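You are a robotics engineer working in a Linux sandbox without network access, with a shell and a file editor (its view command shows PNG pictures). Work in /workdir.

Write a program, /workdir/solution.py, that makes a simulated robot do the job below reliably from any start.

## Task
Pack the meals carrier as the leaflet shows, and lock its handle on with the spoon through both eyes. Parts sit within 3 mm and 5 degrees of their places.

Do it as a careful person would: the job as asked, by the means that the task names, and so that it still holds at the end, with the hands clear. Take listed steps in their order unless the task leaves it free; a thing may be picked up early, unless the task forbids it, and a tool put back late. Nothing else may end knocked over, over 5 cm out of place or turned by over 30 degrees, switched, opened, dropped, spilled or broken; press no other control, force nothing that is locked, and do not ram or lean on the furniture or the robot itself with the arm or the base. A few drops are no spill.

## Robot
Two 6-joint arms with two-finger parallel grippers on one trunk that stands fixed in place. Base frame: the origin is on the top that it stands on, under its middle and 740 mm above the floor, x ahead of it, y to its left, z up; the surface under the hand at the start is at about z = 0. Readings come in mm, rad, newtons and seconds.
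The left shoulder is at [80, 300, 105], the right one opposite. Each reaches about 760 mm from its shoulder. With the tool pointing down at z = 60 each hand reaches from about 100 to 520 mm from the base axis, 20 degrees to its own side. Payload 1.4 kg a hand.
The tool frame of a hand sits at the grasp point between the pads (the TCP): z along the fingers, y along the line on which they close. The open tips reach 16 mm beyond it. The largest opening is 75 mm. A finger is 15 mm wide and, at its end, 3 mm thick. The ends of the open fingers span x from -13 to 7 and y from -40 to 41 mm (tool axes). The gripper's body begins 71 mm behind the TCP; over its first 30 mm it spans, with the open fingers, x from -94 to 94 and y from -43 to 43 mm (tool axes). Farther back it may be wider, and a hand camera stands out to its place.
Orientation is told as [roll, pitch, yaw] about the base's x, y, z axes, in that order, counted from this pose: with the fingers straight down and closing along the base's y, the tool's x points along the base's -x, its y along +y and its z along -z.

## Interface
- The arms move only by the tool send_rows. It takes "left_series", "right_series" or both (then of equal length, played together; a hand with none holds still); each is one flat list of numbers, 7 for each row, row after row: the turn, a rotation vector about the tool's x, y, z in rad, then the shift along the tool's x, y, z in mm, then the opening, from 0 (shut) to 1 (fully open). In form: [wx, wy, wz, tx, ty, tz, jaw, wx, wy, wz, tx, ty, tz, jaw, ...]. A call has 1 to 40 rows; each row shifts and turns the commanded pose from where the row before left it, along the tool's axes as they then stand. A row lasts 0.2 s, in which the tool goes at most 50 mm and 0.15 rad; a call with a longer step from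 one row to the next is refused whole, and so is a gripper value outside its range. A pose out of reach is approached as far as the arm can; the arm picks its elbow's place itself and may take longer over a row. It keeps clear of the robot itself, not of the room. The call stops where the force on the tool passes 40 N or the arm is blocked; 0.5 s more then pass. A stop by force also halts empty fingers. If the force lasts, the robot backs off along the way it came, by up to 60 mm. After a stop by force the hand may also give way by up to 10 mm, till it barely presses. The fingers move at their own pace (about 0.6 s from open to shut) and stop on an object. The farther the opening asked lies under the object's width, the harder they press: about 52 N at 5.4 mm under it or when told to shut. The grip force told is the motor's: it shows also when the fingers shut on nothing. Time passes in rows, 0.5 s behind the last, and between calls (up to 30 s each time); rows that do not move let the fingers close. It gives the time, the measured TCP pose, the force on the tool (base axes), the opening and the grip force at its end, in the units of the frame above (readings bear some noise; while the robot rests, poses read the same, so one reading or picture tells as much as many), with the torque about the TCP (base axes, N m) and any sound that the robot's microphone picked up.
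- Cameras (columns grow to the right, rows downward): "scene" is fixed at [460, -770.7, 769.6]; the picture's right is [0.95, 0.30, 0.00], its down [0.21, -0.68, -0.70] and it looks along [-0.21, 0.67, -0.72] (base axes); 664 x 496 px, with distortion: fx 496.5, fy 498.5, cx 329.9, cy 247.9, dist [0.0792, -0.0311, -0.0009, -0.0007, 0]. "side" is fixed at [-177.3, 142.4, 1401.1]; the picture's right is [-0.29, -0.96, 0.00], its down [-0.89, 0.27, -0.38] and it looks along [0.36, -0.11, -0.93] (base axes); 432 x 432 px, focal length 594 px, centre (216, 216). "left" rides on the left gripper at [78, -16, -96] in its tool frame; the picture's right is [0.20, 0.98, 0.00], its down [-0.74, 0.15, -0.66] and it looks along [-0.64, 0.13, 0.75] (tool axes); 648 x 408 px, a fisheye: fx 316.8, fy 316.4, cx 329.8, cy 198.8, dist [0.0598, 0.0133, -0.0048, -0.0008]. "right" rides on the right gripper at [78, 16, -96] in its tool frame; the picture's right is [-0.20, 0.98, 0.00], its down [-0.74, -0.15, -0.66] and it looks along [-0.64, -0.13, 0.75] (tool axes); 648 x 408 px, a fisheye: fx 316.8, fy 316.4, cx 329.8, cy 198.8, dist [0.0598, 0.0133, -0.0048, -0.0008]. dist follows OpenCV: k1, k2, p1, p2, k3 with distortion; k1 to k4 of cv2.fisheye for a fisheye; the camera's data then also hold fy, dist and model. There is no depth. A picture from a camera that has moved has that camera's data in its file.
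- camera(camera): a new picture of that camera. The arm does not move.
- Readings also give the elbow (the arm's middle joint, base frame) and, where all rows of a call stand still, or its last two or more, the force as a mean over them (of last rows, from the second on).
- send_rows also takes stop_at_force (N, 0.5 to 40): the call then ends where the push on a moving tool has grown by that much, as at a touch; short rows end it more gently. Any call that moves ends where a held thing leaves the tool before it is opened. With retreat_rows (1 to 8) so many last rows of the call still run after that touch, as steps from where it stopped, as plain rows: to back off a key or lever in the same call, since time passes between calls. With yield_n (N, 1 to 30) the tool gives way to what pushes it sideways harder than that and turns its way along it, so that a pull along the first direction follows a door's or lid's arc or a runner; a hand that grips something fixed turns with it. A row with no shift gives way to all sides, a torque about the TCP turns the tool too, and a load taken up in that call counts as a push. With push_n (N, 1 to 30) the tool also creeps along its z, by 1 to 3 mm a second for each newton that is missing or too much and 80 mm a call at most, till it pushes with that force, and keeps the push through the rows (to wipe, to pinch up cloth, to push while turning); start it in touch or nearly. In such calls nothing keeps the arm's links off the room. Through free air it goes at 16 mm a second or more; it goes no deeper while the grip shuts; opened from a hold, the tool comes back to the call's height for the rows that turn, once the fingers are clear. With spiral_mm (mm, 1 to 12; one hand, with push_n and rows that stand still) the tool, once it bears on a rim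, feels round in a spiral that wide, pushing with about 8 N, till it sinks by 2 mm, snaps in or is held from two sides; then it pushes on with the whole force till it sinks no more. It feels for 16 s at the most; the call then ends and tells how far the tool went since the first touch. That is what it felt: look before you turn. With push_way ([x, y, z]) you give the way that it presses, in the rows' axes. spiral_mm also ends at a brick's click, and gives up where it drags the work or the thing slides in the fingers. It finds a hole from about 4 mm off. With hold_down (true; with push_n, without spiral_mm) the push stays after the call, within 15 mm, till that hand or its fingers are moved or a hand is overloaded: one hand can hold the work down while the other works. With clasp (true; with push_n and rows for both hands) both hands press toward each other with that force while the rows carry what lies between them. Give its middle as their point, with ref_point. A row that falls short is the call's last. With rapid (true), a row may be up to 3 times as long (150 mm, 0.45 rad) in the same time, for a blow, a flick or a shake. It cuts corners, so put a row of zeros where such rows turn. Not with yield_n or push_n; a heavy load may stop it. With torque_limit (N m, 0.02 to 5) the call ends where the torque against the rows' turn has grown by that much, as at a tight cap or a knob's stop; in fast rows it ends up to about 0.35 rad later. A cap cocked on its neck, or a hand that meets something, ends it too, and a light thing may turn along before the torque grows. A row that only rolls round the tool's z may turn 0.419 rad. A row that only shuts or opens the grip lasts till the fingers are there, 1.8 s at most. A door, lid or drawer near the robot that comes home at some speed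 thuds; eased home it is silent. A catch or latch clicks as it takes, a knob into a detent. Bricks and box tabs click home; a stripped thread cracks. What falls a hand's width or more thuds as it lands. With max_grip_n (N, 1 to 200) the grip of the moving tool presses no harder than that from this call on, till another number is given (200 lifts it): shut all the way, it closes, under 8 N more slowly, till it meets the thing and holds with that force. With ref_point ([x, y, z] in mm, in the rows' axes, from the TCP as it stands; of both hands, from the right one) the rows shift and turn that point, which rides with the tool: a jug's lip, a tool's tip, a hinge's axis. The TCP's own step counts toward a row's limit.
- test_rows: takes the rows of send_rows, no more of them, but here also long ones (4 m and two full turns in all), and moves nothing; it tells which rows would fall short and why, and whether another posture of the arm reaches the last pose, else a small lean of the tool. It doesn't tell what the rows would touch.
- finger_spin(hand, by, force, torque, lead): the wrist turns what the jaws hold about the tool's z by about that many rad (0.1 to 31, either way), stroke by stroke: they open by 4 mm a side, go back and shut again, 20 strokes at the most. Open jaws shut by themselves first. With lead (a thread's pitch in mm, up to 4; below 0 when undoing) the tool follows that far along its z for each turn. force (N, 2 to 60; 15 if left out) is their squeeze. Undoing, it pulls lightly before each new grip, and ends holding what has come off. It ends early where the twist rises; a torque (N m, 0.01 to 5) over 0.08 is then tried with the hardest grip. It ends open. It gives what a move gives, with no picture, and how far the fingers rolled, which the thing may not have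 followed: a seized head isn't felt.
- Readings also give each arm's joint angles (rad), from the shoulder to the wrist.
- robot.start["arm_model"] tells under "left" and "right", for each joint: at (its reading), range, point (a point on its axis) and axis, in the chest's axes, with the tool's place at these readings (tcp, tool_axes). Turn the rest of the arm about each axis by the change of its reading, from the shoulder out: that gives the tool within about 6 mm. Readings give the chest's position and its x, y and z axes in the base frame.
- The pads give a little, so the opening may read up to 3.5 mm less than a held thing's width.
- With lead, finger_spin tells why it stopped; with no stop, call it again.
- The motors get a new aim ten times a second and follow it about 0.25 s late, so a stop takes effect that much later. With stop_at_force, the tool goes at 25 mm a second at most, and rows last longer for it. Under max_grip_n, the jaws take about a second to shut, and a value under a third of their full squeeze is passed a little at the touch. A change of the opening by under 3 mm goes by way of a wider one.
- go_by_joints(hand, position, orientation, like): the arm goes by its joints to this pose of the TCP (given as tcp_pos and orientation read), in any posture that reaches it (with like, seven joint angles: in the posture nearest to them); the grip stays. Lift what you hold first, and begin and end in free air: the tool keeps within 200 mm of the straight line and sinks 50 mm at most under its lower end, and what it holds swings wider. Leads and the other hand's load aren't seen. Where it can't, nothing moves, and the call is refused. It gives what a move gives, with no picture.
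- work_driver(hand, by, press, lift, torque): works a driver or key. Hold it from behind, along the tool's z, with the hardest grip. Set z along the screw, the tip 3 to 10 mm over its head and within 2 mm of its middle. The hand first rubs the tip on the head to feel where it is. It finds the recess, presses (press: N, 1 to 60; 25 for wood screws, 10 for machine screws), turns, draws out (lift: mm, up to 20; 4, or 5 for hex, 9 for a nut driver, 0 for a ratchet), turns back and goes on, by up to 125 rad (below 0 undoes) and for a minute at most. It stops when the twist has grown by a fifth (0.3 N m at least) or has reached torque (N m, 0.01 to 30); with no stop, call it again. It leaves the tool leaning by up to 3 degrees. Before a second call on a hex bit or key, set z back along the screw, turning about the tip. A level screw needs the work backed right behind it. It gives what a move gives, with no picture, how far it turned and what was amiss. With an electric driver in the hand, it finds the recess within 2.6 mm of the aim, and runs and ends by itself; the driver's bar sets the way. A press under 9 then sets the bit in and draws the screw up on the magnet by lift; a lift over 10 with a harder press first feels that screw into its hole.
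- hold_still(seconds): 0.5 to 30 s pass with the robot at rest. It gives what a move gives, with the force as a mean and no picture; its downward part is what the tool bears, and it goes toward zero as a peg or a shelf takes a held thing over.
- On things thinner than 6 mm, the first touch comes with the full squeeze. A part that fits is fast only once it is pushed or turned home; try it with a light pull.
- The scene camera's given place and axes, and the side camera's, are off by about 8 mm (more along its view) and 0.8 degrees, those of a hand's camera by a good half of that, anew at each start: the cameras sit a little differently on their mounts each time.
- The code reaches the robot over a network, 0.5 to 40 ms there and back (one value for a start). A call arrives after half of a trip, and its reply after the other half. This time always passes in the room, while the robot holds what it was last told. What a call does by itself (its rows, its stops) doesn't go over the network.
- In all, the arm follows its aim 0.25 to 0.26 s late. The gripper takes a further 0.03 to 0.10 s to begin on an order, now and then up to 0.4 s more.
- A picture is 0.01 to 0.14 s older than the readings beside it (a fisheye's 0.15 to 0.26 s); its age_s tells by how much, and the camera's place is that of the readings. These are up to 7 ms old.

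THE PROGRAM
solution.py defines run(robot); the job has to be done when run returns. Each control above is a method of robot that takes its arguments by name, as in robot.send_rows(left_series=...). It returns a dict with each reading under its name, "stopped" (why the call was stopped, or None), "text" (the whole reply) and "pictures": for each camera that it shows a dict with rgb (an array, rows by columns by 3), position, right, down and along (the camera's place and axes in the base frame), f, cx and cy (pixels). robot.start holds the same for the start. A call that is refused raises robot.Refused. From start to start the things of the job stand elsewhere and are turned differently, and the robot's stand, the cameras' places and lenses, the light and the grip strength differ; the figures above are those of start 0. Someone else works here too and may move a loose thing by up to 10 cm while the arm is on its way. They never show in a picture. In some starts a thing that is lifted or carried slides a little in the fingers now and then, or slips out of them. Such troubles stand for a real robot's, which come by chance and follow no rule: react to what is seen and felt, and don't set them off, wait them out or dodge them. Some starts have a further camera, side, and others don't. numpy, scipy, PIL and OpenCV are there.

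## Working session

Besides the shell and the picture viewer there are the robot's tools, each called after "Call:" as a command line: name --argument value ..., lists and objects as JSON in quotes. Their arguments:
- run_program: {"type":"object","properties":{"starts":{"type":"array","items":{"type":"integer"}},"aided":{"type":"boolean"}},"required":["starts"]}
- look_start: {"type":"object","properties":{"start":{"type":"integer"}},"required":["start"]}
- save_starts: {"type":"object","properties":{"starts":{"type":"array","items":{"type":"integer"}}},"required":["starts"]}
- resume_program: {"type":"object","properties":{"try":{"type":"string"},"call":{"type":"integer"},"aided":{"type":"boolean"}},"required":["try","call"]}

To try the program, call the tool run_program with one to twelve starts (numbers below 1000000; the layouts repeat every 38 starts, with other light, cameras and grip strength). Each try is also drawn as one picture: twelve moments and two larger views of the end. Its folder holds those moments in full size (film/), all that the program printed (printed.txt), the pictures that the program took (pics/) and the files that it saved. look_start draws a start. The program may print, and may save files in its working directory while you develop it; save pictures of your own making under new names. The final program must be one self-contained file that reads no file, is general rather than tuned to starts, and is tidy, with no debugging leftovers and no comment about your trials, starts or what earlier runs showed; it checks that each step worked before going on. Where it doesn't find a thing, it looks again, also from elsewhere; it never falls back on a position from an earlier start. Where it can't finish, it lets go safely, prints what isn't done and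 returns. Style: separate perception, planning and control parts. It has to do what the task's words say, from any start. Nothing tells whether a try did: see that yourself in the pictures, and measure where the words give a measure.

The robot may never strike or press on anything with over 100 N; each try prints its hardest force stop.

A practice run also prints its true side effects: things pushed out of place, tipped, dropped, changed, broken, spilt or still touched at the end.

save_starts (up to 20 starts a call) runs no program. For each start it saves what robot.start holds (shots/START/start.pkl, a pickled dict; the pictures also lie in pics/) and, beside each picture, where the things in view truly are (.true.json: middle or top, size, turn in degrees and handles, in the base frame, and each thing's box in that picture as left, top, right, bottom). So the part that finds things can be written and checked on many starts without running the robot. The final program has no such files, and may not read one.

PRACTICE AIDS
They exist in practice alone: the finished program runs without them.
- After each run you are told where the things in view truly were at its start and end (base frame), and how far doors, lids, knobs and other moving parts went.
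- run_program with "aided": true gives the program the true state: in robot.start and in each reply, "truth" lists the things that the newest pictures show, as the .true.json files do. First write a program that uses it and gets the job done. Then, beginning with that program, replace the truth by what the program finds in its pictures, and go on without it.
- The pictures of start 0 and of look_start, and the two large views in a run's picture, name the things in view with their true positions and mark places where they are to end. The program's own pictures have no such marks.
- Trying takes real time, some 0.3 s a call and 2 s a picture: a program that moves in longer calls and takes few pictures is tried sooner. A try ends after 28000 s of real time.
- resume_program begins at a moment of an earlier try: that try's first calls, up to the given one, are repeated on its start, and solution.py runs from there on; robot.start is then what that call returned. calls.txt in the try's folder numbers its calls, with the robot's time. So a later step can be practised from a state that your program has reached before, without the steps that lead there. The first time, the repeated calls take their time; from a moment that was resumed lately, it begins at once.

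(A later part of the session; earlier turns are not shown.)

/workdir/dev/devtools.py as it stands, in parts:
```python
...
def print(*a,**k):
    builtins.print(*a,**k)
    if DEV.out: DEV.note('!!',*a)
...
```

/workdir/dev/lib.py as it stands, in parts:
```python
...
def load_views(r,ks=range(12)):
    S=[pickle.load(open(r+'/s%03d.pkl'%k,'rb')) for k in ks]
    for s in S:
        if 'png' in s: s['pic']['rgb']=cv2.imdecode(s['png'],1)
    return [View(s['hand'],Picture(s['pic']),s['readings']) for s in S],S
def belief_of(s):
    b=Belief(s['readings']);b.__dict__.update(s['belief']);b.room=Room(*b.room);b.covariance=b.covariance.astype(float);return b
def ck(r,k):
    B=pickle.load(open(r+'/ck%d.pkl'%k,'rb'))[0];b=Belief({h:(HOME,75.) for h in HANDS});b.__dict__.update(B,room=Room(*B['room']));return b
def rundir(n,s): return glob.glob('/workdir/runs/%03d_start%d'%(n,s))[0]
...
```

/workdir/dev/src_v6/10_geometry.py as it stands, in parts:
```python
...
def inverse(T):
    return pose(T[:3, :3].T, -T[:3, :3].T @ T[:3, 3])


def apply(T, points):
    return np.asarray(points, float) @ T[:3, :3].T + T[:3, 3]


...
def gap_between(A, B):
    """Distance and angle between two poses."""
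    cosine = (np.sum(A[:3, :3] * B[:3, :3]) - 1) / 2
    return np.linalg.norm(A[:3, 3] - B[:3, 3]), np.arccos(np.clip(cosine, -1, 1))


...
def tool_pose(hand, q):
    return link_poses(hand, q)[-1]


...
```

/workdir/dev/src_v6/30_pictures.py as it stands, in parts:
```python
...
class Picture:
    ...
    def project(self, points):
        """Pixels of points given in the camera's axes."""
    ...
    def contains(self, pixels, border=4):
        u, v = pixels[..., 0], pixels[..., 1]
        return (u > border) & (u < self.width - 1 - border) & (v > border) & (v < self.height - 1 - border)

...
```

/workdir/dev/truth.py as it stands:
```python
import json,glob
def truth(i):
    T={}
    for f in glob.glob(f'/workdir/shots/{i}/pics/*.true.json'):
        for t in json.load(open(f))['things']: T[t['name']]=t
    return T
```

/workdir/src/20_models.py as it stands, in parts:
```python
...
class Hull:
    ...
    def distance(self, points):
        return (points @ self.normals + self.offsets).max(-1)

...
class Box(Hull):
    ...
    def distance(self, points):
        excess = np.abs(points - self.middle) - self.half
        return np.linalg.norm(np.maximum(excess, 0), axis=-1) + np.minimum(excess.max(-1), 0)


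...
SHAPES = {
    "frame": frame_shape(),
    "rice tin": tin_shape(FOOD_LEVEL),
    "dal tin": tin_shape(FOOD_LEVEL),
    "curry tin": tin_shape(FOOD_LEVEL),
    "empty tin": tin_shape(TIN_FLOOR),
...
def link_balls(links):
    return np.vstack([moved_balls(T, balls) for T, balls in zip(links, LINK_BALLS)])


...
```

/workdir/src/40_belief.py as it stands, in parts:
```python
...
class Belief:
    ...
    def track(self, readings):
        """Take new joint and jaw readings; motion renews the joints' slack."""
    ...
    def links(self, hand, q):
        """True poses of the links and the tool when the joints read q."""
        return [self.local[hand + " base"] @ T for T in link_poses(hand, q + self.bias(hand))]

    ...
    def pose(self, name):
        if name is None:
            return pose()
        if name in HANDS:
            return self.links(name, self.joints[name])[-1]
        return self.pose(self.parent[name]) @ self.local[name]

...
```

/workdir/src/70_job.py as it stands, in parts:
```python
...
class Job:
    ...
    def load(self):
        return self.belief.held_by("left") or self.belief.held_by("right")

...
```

```bash
cd /workdir; export OMP_NUM_THREADS=1 OPENBLAS_NUM_THREADS=1; cat >> dev/lib.py <<'E'
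def around(r,ks,pt,size=300,px=260,cols=5):
    V,S=load_views(r,ks);b=belief_of(S[-1]);ims=[]
    for k,v in zip(ks,V):
        b.track(v.readings);P=apply(inverse(b.pose(v.hand+' camera')),[pt]);d=np.linalg.norm(P);c=v.picture.project(P)[0];w=int(317*size/d)
        if v.picture.contains(c) and P[0,2]>0:
            ims.append(cv2.putText(cv2.resize(cv2.getRectSubPix(v.picture.rgb,(w,w),tuple(c)),(px,px),interpolation=cv2.INTER_CUBIC),'%d%s %d'%(k,v.hand[0],d),(3,14),0,.5,(255,255,0)))
    ims+=[ims[0]*0]*(-len(ims)%cols);cv2.imwrite('/workdir/dev/a.png',np.vstack([np.hstack(ims[i:i+cols]) for i in range(0,len(ims),cols)])[...,::-1])
E
cat > dev/t.py <<'E'
exec(open('/workdir/dev/lib.py').read())
around(rundir(24,145),range(146,168),(155,23,23),130,200,6)
out=[]
for r in glob.glob('/workdir/runs/02[34]_*'):
    log=pickle.load(open(r+'/log.pkl','rb'))[0]
    for t,h,aim,q,f,g,held in log:
        out.append((*gap_between(tool_pose(h,aim),tool_pose(h,q)),r[-12:],round(t,1),held))
for key in (0,1): print([('%.0f %.3f'%o[:2],*o[2:]) for o in sorted(out,key=lambda o:-o[key])[:12]])
o2=[o for o in out if o[2][-3:] not in('107','145')]
for key in (0,1): print([('%.0f %.3f'%o[:2],*o[2:]) for o in sorted(o2,key=lambda o:-o[key])[:60:6]])
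r=rundir(24,145);b=ck(r,3);log=pickle.load(open(r+'/log.pkl','rb'))[0];to=inverse(b.pose('frame'))
for t,h,aim,q,f,g,held in log:
    if 195<t<228 and h=='left':
        B=link_balls(b.links(h,q));print(t,q[:2],(SHAPES['frame'].distance(apply(to,B[:,:3]))-B[:,3])[:7].round())
E
python dev/t.py
```

```text
[('337 0.723', '023_start132', 529.4, 'empty tin'), ('49 0.156', '024_start145', 191.5, 'frame'), ('43 0.141', '024_start145', 248.5, 'frame'), ('43 0.142', '024_start145', 188.2, 'frame'), ('42 0.138', '024_start145', 314.1, 'frame'), ('41 0.132', '024_start145', 190.1, 'frame'), ('40 0.132', '024_start145', 316.0, 'frame'), ('40 0.132', '024_start145', 250.4, 'frame'), ('39 0.114', '024_start107', 196.5, 'frame'), ('39 0.128', '024_start145', 193.4, 'frame'), ('38 0.115', '024_start107', 193.6, 'frame'), ('37 0.108', '024_start107', 198.4, 'frame')]
[('337 0.723', '023_start132', 529.4, 'empty tin'), ('49 0.156', '024_start145', 191.5, 'frame'), ('43 0.142', '024_start145', 188.2, 'frame'), ('43 0.141', '024_start145', 248.5, 'frame'), ('42 0.138', '024_start145', 314.1, 'frame'), ('41 0.132', '024_start145', 190.1, 'frame'), ('40 0.132', '024_start145', 250.4, 'frame'), ('40 0.132', '024_start145', 316.0, 'frame'), ('39 0.128', '024_start145', 193.4, 'frame'), ('15 0.121', '024_start107', 792.6, None), ('38 0.115', '024_start107', 193.6, 'frame'), ('39 0.114', '024_start107', 196.5, 'frame')]
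[('337 0.723', '023_start132', 529.4, 'empty tin'), ('27 0.077', '023_start124', 337.6, 'curry tin'), ('26 0.084', '023_start136', 190.1, 'frame'), ('25 0.084', '/024_start74', 145.6, 'frame'), ('25 0.085', '/024_start74', 146.6, 'frame'), ('24 0.080', '023_start126', 144.3, 'frame'), ('24 0.084', '/024_start74', 144.7, 'frame'), ('23 0.077', '023_start127', 143.3, 'frame'), ('22 0.074', '/024_start74', 148.4, 'frame'), ('22 0.064', '/024_start66', 350.1, 'dal tin')]
[('337 0.723', '023_start132', 529.4, 'empty tin'), ('22 0.085', '/024_start68', 140.1, 'frame'), ('25 0.084', '/024_start74', 145.6, 'frame'), ('21 0.082', '/024_start70', 149.3, 'frame'), ('24 0.080', '023_start127', 144.2, 'frame'), ('21 0.079', '023_start124', 145.3, 'frame'), ('17 0.078', '023_start126', 124.4, 'frame'), ('24 0.077', '/024_start74', 143.8, 'frame'), ('25 0.076', '023_start136', 257.2, 'rice tin'), ('27 0.074', '023_start124', 339.4, 'curry tin')]
201.4 [0.36 0.34] [ 56.  33.  13. -14. -18.  19.  50.]
208.6 [-1.13 -0.67] [ 56.  26.  48.  56.  71.  97. 119.]
215.7 [0.39 0.31] [ 56.  33.  14. -12. -15.  21.  51.]
222.5 [-0.39 -0.12] [56. 24. 22. 23. 37. 64. 87.]
```

```bash
cd /workdir && ls src dev runs | head -120 && wc -l src/*.py && cat build.py
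```

```text
dev:
a.png
aided.py
aided_maps.pkl
all.txt
askew107.pkl
askew132.pkl
askewtest.py
b.png
c.png
cam0.py
cams20.pkl
cams5.pkl
d.png
devtools.py
dims.pkl
dims5.pkl
droop.py
ed.py
exp.py
expl.py
findtest.py
kin.py
leaf.png
leafims.pkl
lib.py
lib0.py
mont.py
o1
o2
off1.py
off2.py
off2b.py
off3.py
off4.py
off_004_start5.pkl
off_006_start20.pkl
replay.py
scenes0.png
scenes12.png
scenes24.png
scenes36.png
seatstat.py
shapes0.py
sites.py
spoonstat.py
src_v1
src_v2
src_v3
src_v4
src_v5
src_v6
survey_opt.py
t.py
t2.py
tr
truth.py

runs:
003_start2
004_start5
005_start20
006_start20
007_start37
008_start37
009_start37
010_start17
010_start9
011_start37
012_start37
013_start37
014_start39
014_start42
014_start43
014_start45
014_start47
014_start53
014_start54
014_start59
014_start60
014_start69
014_start71
014_start72
015_start38
015_start44
016_start44
017_start120
017_start158
017_start44
017_start82
018_start38
018_start39
018_start42
018_start44
018_start45
018_start47
018_start53
018_start59
019_start39
019_start40
019_start41
019_start42
019_start43
019_start44
019_start45
019_start46
019_start47
019_start48
019_start49
019_start50
020_start107
020_start110
020_start77
020_start78
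020_start81
020_start83
020_start84
020_start86
020_start87
   192 src/10_geometry.py
   248 src/20_models.py
   195 src/30_pictures.py
   207 src/40_belief.py
   112 src/42_sight.py
   276 src/44_finder.py
   274 src/50_planner.py
   211 src/52_grasps.py
   143 src/54_layout.py
   158 src/60_control.py
   385 src/70_job.py
  2401 total
import glob,sys,re
mode=sys.argv[1] if len(sys.argv)>1 else 'dev'
src=''.join(open(f).read().rstrip('\n')+'\n\n\n' for f in sorted(glob.glob('/workdir/src/*.py'))).rstrip('\n')+'\n'
if mode=='final':
    src=''.join(l for l in src.splitlines(True) if not l.rstrip().endswith('# DEV'))
else:
    src+='\n\n'+open('/workdir/dev/devtools.py').read()
    for f in sys.argv[2:]: src+='\n\n'+open(f).read()
open('/workdir/solution.py','w').write(src)
print(mode,len(src.splitlines()),'lines')
```

```bash
cd /workdir && cat src/60_control.py
```

```text
# =============================================================================
# Control: one arm
# =============================================================================

PACE = 45.0  # mm a row in free travel
ROWS_PER_CALL = 40
# Checked steps: their length, whether each miss trims the command, and by how much one may fall short.
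# Where the hand or its load may touch, trimming would build up force.
Manner = namedtuple("Manner", "step steer shortfall")
BRISK, CREEP, PUSH, BACK = Manner(14, True, 8), Manner(7, True, 7), Manner(9.5, False, 4.2), Manner(14, False, 10)
FRICTION = 1e-3 * np.array([2.2, 3.8, 4.2, 3.6, 3.3, 3.2])  # rad by which a moving joint trails its aim
TRIM_LIMIT = 0.04
EMPTY_GAP = 0.7  # shut fingers that read less hold nothing
STIFFNESS = 1000.0 * np.array([80, 80, 80, 10, 10, 10])  # N mm / rad
WEIGHT = {"frame": 2.4, "rice tin": 2.2, "dal tin": 2.2, "curry tin": 2.2, "empty tin": 0.7,
          "cup": 0.5, "lid": 0.8, "handle": 0.7, "spoon": 0.3}  # N


class Blocked(Setback):
    """Something is in the way of a hand or of its load."""


def read_arms(reply):
    """Joint angles and jaw opening of both arms. The angles are taken from the tool's pose, which reads finer."""
    readings = {}
    for hand in HANDS:
        R = Rotation.from_euler("xyz", reply[hand + "_orientation"]).as_matrix() @ FINGERS_DOWN
        q = solve_joints(hand, pose(R, reply[hand + "_tcp_pos"]))
        told = np.delete(reply[hand + "_joint angles"], 2)
        readings[hand] = told if q is None or np.abs(q - told).max() > 0.05 else q, reply[hand + "_finger_gap"]
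    return readings


class Arm:
    """Sends an arm along postures and keeps the belief up with its readings."""

    def __init__(self, robot, belief, hand):
        self.robot, self.belief, self.hand = robot, belief, hand
        self.bearing = False  # whether the part in the fingers hangs on the arm
        self.opening = FULL_GAP
        self.trail = []  # the postures by which the hand has come into a tight place
        self._start_over()

    def _start_over(self):
        self.posture = self.aim = self.belief.joints[self.hand]  # as last wanted, and as commanded for that
        self.command = tool_pose(self.hand, self.aim)  # where the rows sent so far have led
        self.trim, self.trimmed = np.zeros(6), 0  # what the joints were found to fall short by, and over how many steps
        self.anchored = False

    @property
    def tool(self):
        return self.belief.pose(self.hand)

    @property
    def wanted(self):
        return self.belief.links(self.hand, self.posture)[-1]

    def _take(self, reply):
        self.belief.track(read_arms(reply))
        DEV.reply(self, reply)  # DEV
        trouble = reply["stopped"] or next((key for key in reply if "out of reach" in key), None)
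        if trouble:
            self._start_over()
            raise Setback(f"the {self.hand} arm stopped: {trouble}")

    def _send(self, aims):
        series = []
        for self.aim in aims:
            step = inverse(self.command) @ tool_pose(self.hand, self.aim)
            turn, move = Rotation.from_matrix(step[:3, :3]).as_rotvec().round(4), step[:3, 3].round(1)  # as the robot rounds
            self.command = self.command @ pose(rot(turn), move)
            series += [*turn.tolist(), *move.tolist(), self.opening / FULL_GAP]
        try:
            reply = self.robot.send_rows(**{self.hand + "_series": series})
        except self.robot.Refused as refusal:
            self._start_over()
            raise Setback(f"the {self.hand} arm refused a move: {refusal}") from refusal
        self._take(reply)

    def anchor(self):
        """Rows are relative: set the commanded pose outright, where the hand is, if a stop has left it unknown."""
        if self.anchored:
            return
        aim = self._aim_for(self.posture)
        command = tool_pose(self.hand, aim)
        angles = Rotation.from_matrix(command[:3, :3] @ FINGERS_DOWN).as_euler("xyz")
        with contextlib.suppress(self.robot.Refused):
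            reply = self.robot.go_by_joints(hand=self.hand, position=command[:3, 3].tolist(), orientation=angles.tolist(),
                                            like=np.insert(aim, 2, 0).tolist())
            self.aim, self.command, self.anchored = aim, command, True
            self._take(reply)

    def _sag(self, q):
        """How far the soft joints give under the load."""
        load = self.belief.held_by(self.hand)
        if not (load and self.bearing):
            return np.zeros(6)
        centre, weight = apply(tool_pose(self.hand, q) @ self.belief.local[load], (0, 0, 20)), -WEIGHT[load] * UP
        return np.r_[weight, np.cross(centre, weight)] @ joint_twists(self.hand, q) / STIFFNESS

    def _aim_for(self, q):
        return np.clip(q - self._sag(q) + self.trim, JOINT_LOW + 0.004, JOINT_HIGH - 0.004)

    def follow(self, postures, rest=2):
        """Travel through closely spaced postures, easing in and out."""
        self.trim, self.trimmed = np.zeros(6), 0
        aims = np.array([self.aim] + [self._aim_for(q) for q in postures])
        tools = [tool_pose(self.hand, aim) for aim in aims]
        steps = np.array([gap_between(a, b) for a, b in zip(tools, tools[1:])])
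        progress = np.r_[0, np.cumsum((steps / (PACE, PACE * 0.003)).max(1) + 1e-9)]
        for count in range(1, ROWS_PER_CALL - rest + 1):
            speeds = np.minimum(1, np.minimum(np.arange(count) + 1, count - np.arange(count)) / 3)
            if speeds.sum() >= progress[-1]:
                marks = np.cumsum(speeds) / speeds.sum() * progress[-1]
                self.posture = postures[-1]
                self._send([*np.transpose([np.interp(marks, progress, joint) for joint in aims.T]), *[aims[-1]] * rest])
                return
        self.follow(postures[:len(postures) // 2], 0)
        self.follow(postures[len(postures) // 2:], rest)

    def _posture_for(self, tool):
        q = self.belief.joints_for(self.hand, tool)
        if joint_margin(q) < -0.01:
            raise Setback(f"the {self.hand} arm can't reach that far")
        return q

    def advance(self, tool, point=(0, 0, 0), manner=BRISK):
        """Go straight to a true tool pose in short steps, checking where a point that rides with the tool has got to."""
        way = unit(apply(tool, point) - apply(self.wanted, point))
        for T in straight(self.wanted, tool, manner.step + 0.5):
            self.posture = q = self._posture_for(T)
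            self._send([self._aim_for(q + np.clip(2 * (q - self.belief.joints[self.hand]), -FRICTION, FRICTION))] * 2)
            miss = apply(T, point) - apply(self.tool, point)
            DEV.step(self, miss, way, rotvec(T[:3, :3] @ self.tool[:3, :3].T), manner.step, manner.steer, self.trimmed)  # DEV
            if miss @ way > manner.shortfall + (0 if self.trimmed else 10):
                raise Blocked(f"something is in the way of the {self.hand} hand")
            if manner.steer:
                self.trimmed += 1
                change = max(0.4, 0.9 / self.trimmed) * (q - self.belief.joints[self.hand])
                self.trim = np.clip(self.trim + change, -TRIM_LIMIT, TRIM_LIMIT)

    def mark(self):
        self.trail.append(self.posture)

    def withdraw(self, marks=None):
        """Go back out along the trail, all the way or by so many marks."""
        for _ in self.trail[:marks]:
            self.advance(self.belief.links(self.hand, self.trail.pop())[-1])

    def bear(self, bearing):
        """Take up the weight of the part in the fingers, or leave it to what the part stands on."""
        before, self.bearing, self.trimmed = self._sag(self.posture), bearing, 0
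        self._send([self.aim + share * (before - self._sag(self.posture)) for share in (0.5, 1)])

    def set_opening(self, gap):
        self.opening = float(np.clip(gap, 0, FULL_GAP))
        self._send([self.aim] * 3)
        return self.belief.gap[self.hand]
```

```bash
cd /workdir && cat src/70_job.py
```

```text
# =============================================================================
# Control: looking, picking and delivering with both arms
# =============================================================================


class Crew:
    """The two arms with their cameras. Every step is checked, and raises a Setback if it has not worked."""

    def __init__(self, robot):
        self.robot = robot
        self.belief = Belief(read_arms(robot.start))
        self.arms = {hand: Arm(robot, self.belief, hand) for hand in HANDS}
        self.lens = Picture(robot.start["pictures"]["left"])  # to foresee what a picture will show
        self.hold, self.attempts = None, 0  # how the last part lay in the fingers when they closed, and the gates tried since

    def travel(self, hand, q):
        arm = self.arms[hand]
        arm.anchor()
        if np.abs(q - arm.posture).max() > 0.01:
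            arm.follow(Space(self.belief, hand).path(q))

    def go_home(self, hand):
        self.travel(hand, HOME)
        if self.arms[hand].opening < FULL_GAP:
            self.arms[hand].set_opening(FULL_GAP)

    # ---- looking ----

    def snap(self, hand):
        reply = self.robot.camera(camera=hand)
        return View(hand, Picture(reply["pictures"][hand]), self.belief.readings)

    def check(self, hands, names, others=()):
        """Look with these hands. The named things have to show where they are believed to be, the others not to be gone."""
        belief, views = self.belief, [self.snap(hand) for hand in hands]
        for name in names:
            admit_disturbance(belief, name, 0.12)
        for name in sorted(dict.fromkeys([*names, *others]), key=lambda name: belief.parent[name] in HANDS):
            parent = belief.parent[name]
            seen = observe(belief, views, name, loose=name in names or parent != "frame")
            if seen is False and parent != "frame" or name in names and not seen:
                if parent is None:
                    belief.forget(name)
                raise Setback(f"the {name} does not show where it should be")

    def watch(self, hand, stations, names, others):
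        """As check, with both hands, while this one goes from station to station. The last picture decides."""
        for count, q in enumerate(stations, 1):
            with contextlib.suppress(NoPath):
                self.travel(hand, q)
                if count < len(stations):
                    views = [self.snap(hand)]
                    for name in [*others, *names[::-1]]:
                        observe(self.belief, views, name, loose=False)
        self.check((OTHER[hand], hand), names, others)

    def neighbours(self, T):
        belief = self.belief
        return [name for name in belief.things if belief.parent[name] is None and gap_between(belief.pose(name), T)[0] < 280]

    def scan(self, corners, rounds, merits):
        """Look over a region for what is missing, from ever new places, so many a round; gives the views."""
        belief, places, covered, views = self.belief, grid(corners, 22, 25), 0, []
        hands = [hand for hand in HANDS if not belief.held_by(hand)]
        for hand in hands:
            self.arms[hand].follow(Space(belief, hand).way_up(), rest=0)
        for hand in hands:
            self.go_home(hand)
            views.append(self.snap(hand))
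            observe_fingers(belief, views[-1])
            covered += coverage(belief, hand, self.lens, places)
        for count in rounds:
            for hand in hands * count:
                with contextlib.suppress(NoPath):
                    self.travel(hand, lookout(Space(belief, hand), self.lens, places, covered))
                views.append(self.snap(hand))
                covered += coverage(belief, hand, self.lens, places)
            find_missing(belief, views, corners, merits)
            if not belief.missing:
                break
        return views

    def search(self):
        """Find what is missing: from where the hands are, then around its last place, then all over the table."""
        belief = self.belief
        if belief.room == UNSEEN_ROOM:
            views = self.scan(TABLE_CORNERS, (6, 3), (SURE, LIKELY))
            gauge(belief, views)
            find_missing(belief, views, TABLE_CORNERS, (FAIR,), askew=True)
        else:
            regions = [(TABLE_CORNERS, (5,))]
            last = np.array([belief.local[name][:2, 3] for name in belief.missing if name in belief.local])
            if len(last):
                regions.insert(0, (np.array([last.min(0) - 220, last.max(0) + 220]), (1, 2)))
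            find_missing(belief, [self.snap(hand) for hand in HANDS], regions[0][0], (SURE - 0.08,))
            for corners, rounds in regions:
                if belief.missing:
                    views = self.scan(corners, rounds, (SURE,))
                    find_missing(belief, views, corners, (FAIR,), askew=True)
                    find_missing(belief, views, corners, (LIKELY,))
        DEV.found(self)  # DEV
        if belief.missing and not belief.askew:  # what lies askew may cover the rest
            raise Setback("not found: " + ", ".join(belief.missing))
        if belief.room == UNSEEN_ROOM:
            belief.open_room()

    # ---- handling ----

    def _bring(self, hand, base, T, point=(0, 0, 0), manner=BRISK):
        """Advance till the part in the fingers, or else the tool, has this pose in a thing's axes."""
        grip = self.belief.relation(self.belief.held_by(hand) or hand, hand)[0]
        self.arms[hand].advance(self.belief.pose(base) @ T @ grip, apply(inverse(grip), point), manner)

    def _pass(self, hand, base, gate, look, arrival_error=None):
        """Creep up to a gate and go through it if the pictures show that it is met. Back off and try anew till it works."""
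        belief, aim, blocks = self.belief, gate, 0
        for attempt in range(9):
            lenience = 1 + 0.07 * attempt
            if belief.held_by(hand) == "spoon":
                foresee_droop(belief, self.hold, self.attempts)
            self.attempts += 1
            self._bring(hand, base, aim.start, gate.point, BACK if attempt else BRISK)
            self._bring(hand, base, aim.pose, gate.point, CREEP)
            look()
            if gate_error(aim, belief.relation(base, belief.held_by(hand) or hand)[0]) > lenience**2:
                continue
            try:
                if gate.beyond is not None:
                    self._bring(hand, base, aim.beyond, gate.point, PUSH)
                if arrival_error is None or arrival_error() < lenience:
                    return
            except Blocked:
                DEV.note("  BLOCKED")  # DEV
                blocks += 1
                aim = regate(gate, blocks)
        raise Setback(f"the {hand} hand does not come into line")

    def pick(self, name, place):
        """Take a part so that it can be brought to a place, or to its seat."""
        belief = self.belief
        hand, grasp, way, _ = plan_whole_transfer(belief, name, place).pick
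        arm, planned = self.arms[hand], belief.pose(name)
        stops = [inverse(planned) @ T @ grasp.grip for T in way]
        belief.tried.append((hand, belief.joints_for(hand, planned @ stops[-1])))
        self.go_home(OTHER[hand])
        arm.opening = belief.gap[hand] = opening_for(belief, name, grasp)
        self.travel(hand, belief.joints_for(hand, planned @ stops[0]))
        self.check([hand], [], [name] + self.neighbours(planned))
        if np.greater(gap_between(planned, belief.pose(name)), (10, 0.12)).any():
            raise Setback(f"the {name} has moved")
        for T in stops[:-1]:
            self._bring(hand, name, T)
            arm.mark()
        approach = gate_before(stops[-1], unit((stops[-1] - stops[-2])[:3, 3]), 0, 2.0, None)
        if belief.parent[name] == "frame":
            self._pass(hand, name, approach, lambda: self.check([hand], [], ["frame", name]))
        else:
            self._bring(hand, name, blend(*stops, 0.46))
            self.check([hand], [], [name])
            self._pass(hand, name, approach, lambda: self.check([hand], [name]))
        arm.set_opening(grasp.width + 6)
        gap = arm.set_opening(0)
        DEV.note("%s grip %.1f" % (hand, gap))  # DEV
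        if gap < EMPTY_GAP or abs(gap - grasp.width) > 5:
            arm.set_opening(max(gap, grasp.width) + leeway(name))
            admit_disturbance(belief, name)
            if belief.parent[name] is None:
                belief.forget(name)
            raise Setback(f"the fingers did not close on the {name}")
        belief.attach(name, hand)
        self.hold, self.attempts = belief.local[name], 0
        belief.loosen(name, (2, 2, 2, *((0.012, 0.025, 0.04) if name == "spoon" else [0.055] * 3)), inverse(self.hold))
        arm.bear(True)
        arm.withdraw()
        self.check([hand], [], [name])

    def deliver(self, name, place):
        """Bring the part in the fingers to a place on the table, or to its seat, and let go of it there."""
        belief, hand = self.belief, self.belief.parent[name]
        arm, base, grip = self.arms[hand], "frame" if place is None else None, inverse(belief.local[name])
        way, _ = plan_delivery(belief, name, place)
        DEV.note("cost %.1f" % _)  # DEV
        if way is None or not (base or is_free(belief, name, place)):
            raise Setback(f"there is no way for the {name} as it is held")
        names, others = ([name, base], LANDMARKS[name]) if base else ([name], self.neighbours(place))
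        stops = [inverse(belief.pose(base)) @ T for T in way]
        postures = [belief.joints_for(hand, T @ grip) for a, b in zip(way[:1] + way, way) for T in straight(a, b, 35)]

        def look():
            self.watch(OTHER[hand], stations, names, others)

        def arrival_error():
            look()
            DEV.note("held " + ps(belief.relation(base, name)[0]))  # DEV
            return seat_error(belief, name) / 0.58 if base else gap_between(belief.pose(name), stops[-1])[0] / 5

        belief.tried.append((hand, postures[-1]))
        self.go_home(OTHER[hand])
        self.travel(hand, postures[0])
        groups = passages(name, stops, base)
        for gates in groups:
            T = belief.pose(base) @ (gates[0].pose if name == "spoon" else stops[-1])
            space = Space(belief.imagine(**{hand: belief.joints_for(hand, T @ grip)}), OTHER[hand])
            space.keep_off(postures)
            stations = [plan_station(belief, space, self.lens, names, apply(T, gates[-1].point), vantage)
                        for vantage in ((ABOVE, BESIDE) if base and name == "spoon" else (ASLANT,))]
            if not arm.trail:
                look()
                self._bring(hand, base, stops[0])
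            for gate in gates:
                arm.mark()
                self._pass(hand, base, gate, look, arrival_error if gate is groups[-1][-1] else None)
        self.let_go(name, base)
        arm.advance(straight(arm.wanted, belief.links(hand, arm.trail[-1])[-1], 20)[0], manner=CREEP)
        arm.withdraw(1)
        look()
        arm.withdraw()

    def set_down(self, name):
        """Put the part in the fingers on a free spot, by feel. If it has no way there as it lies now, it goes as it was gripped."""
        belief, hand = self.belief, self.belief.parent[name]
        arm, way = self.arms[hand], plan_parking(belief, name)
        if way is None:
            belief.local[name] = self.hold
            way = plan_parking(belief, name)
        if way is None:
            raise Setback(f"there is no place to put the {name} down")
        self.go_home(OTHER[hand])
        self.travel(hand, belief.joints_for(hand, way[0] @ inverse(belief.local[name])))
        self.check([hand], [], self.neighbours(way[-1]))
        arm.mark()
        with contextlib.suppress(Blocked):
            self._bring(hand, None, shift(z=-PRESS) @ way[-1], manner=CREEP)
        self.let_go(name, None)
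        arm.withdraw()

    def let_go(self, name, base):
        belief, hand = self.belief, self.belief.parent[name]
        self.arms[hand].bear(False)
        belief.attach(name, base)
        belief.loosen(name, (2, 2, 3, 0.04, 0.04, 0.03))
        if base is None or name == "spoon":
            belief.stand(name, SEAT_HEIGHT[name] - SPOON_PLAY if base else 0)
        self.arms[hand].set_opening(belief.gap[hand] + leeway(name))

    def recover(self):
        """After a setback: find out what the fingers still hold, and get the hands out of tight places."""
        belief = self.belief
        for hand, arm in self.arms.items():
            name = belief.held_by(hand)
            if name and arm.set_opening(0) < EMPTY_GAP:
                self._note_fall(name)
                arm.set_opening(18)
            arm.anchor()
            arm.withdraw()

    def _note_fall(self, name):
        """A part that has left the fingers above its seat is expected there, any other has to be sought."""
        belief = self.belief
        belief.forget(name)
        if name in SEAT_HEIGHT and "frame" in belief.things:
            T = inverse(belief.pose("frame")) @ belief.local[name]
            if np.linalg.norm(T[:2, 3]) < (45 if name == "spoon" else 20):
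                belief.put(name, upright(T, SEAT_HEIGHT[name]), np.zeros(6), "frame")
                admit_disturbance(belief, name)

    def inspect(self, name):
        """Look at a part in the frame with each hand in turn."""
        belief = self.belief
        admit_disturbance(belief, name, 0.5)
        verdicts = []
        for hand in HANDS:
            self.go_home(OTHER[hand])
            point = apply(belief.pose(name), 20 * UP)
            self.travel(hand, plan_station(belief, Space(belief, hand), self.lens, [name, "frame"], point))
            views = [self.snap(hand)]
            observe(belief, views, "frame")
            verdicts.append(observe(belief, views, name))
        if not any(verdicts):
            belief.forget(name)
            raise Setback(f"the {name} is not in the frame")


# =============================================================================
# The job
# =============================================================================

PATIENCE = 10  # setbacks without a part being packed


class Job:
    """Packs part after part, and starts from what it then sees after each setback."""

    def __init__(self, robot):
        self.crew = Crew(robot)
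        self.belief = self.crew.belief
        self.to_pack = list(PACKING_ORDER)
        self.moves = []  # each a part with its place on the table, or with None for its seat
        self.setbacks = self.deliveries = self.layouts = 0

    @property
    def load(self):
        return self.belief.held_by("left") or self.belief.held_by("right")

    def work(self):
        while self.to_pack and self.setbacks < PATIENCE:
            try:
                self._step()
            except Setback as setback:
                print("Setback:", setback)
                self.setbacks += 1
                self.moves = self.moves[:1] if self.load else []

    def _step(self):
        belief, crew, due = self.belief, self.crew, self.to_pack[0]
        DEV.checkpoint(self)  # DEV
        crew.recover()
        layout_upset = "frame" in belief.missing and "frame" not in belief.parent.values()
        if self.load and self.setbacks > PATIENCE // 2:
            self._unload()
        if belief.missing and not belief.askew:
            self.moves = self.moves[:1] if self.load else []
            crew.search()
        if belief.parent.get(due) == "frame":
            crew.inspect(due)
            if self._accept(due):
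                return
        if self.load and (self.deliveries >= 3 or layout_upset):
            self._unload()
        self._plan()
        name, place = self.moves[0]
        DEV.errand(name, place)  # DEV
        if not self.load:
            self.deliveries = 0
            crew.pick(name, place)
        self.deliveries += 1
        crew.deliver(name, place)
        del self.moves[0], belief.tried[:]
        self.layouts += name == "frame" and not self.moves
        if place is None and not self._accept(name):
            raise Setback(f"the {name} does not sit right")

    def _unload(self):
        self.crew.set_down(self.load)
        self.moves = []

    def _plan(self):
        belief, due = self.belief, self.to_pack[0]
        if not self.moves and belief.askew:
            name = max(belief.askew, key=lambda name: belief.pose(name)[2, 3])
            self.moves = [(name, plan_aside(belief, name, upright(belief.pose(name), 0))[1])]
        if not self.moves and "frame" not in belief.parent.values():
            self.moves = plan_layout(belief, reluctance=1 + 2 * self.layouts)
        if not self.moves:
            self.moves = [(due, plan_stopover(belief, due)[0])]

    def _accept(self, name):
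        """Count a part as packed if it sits well within the tolerance, or after setbacks just within it."""
        DEV.seated(self, name)  # DEV
        seated = seat_error(self.belief, name) < min(1.0, 0.82 + 0.05 * self.setbacks)
        if seated:
            self.to_pack.remove(name)
            self.setbacks = 0
        return seated

    def finish(self):
        """Put down what is still held, take the hands away and tell what is left undone."""
        crew = self.crew
        for _ in range(3):
            with contextlib.suppress(Setback):
                crew.recover()
                if self.load:
                    crew.set_down(self.load)
                for hand in HANDS:
                    crew.go_home(hand)
                break
        print("Not packed: " + ", ".join(self.to_pack) if self.to_pack else "The carrier is packed and locked.")


def run(robot):
    job = Job(robot)
    try:
        job.work()
    finally:
        job.finish()
```

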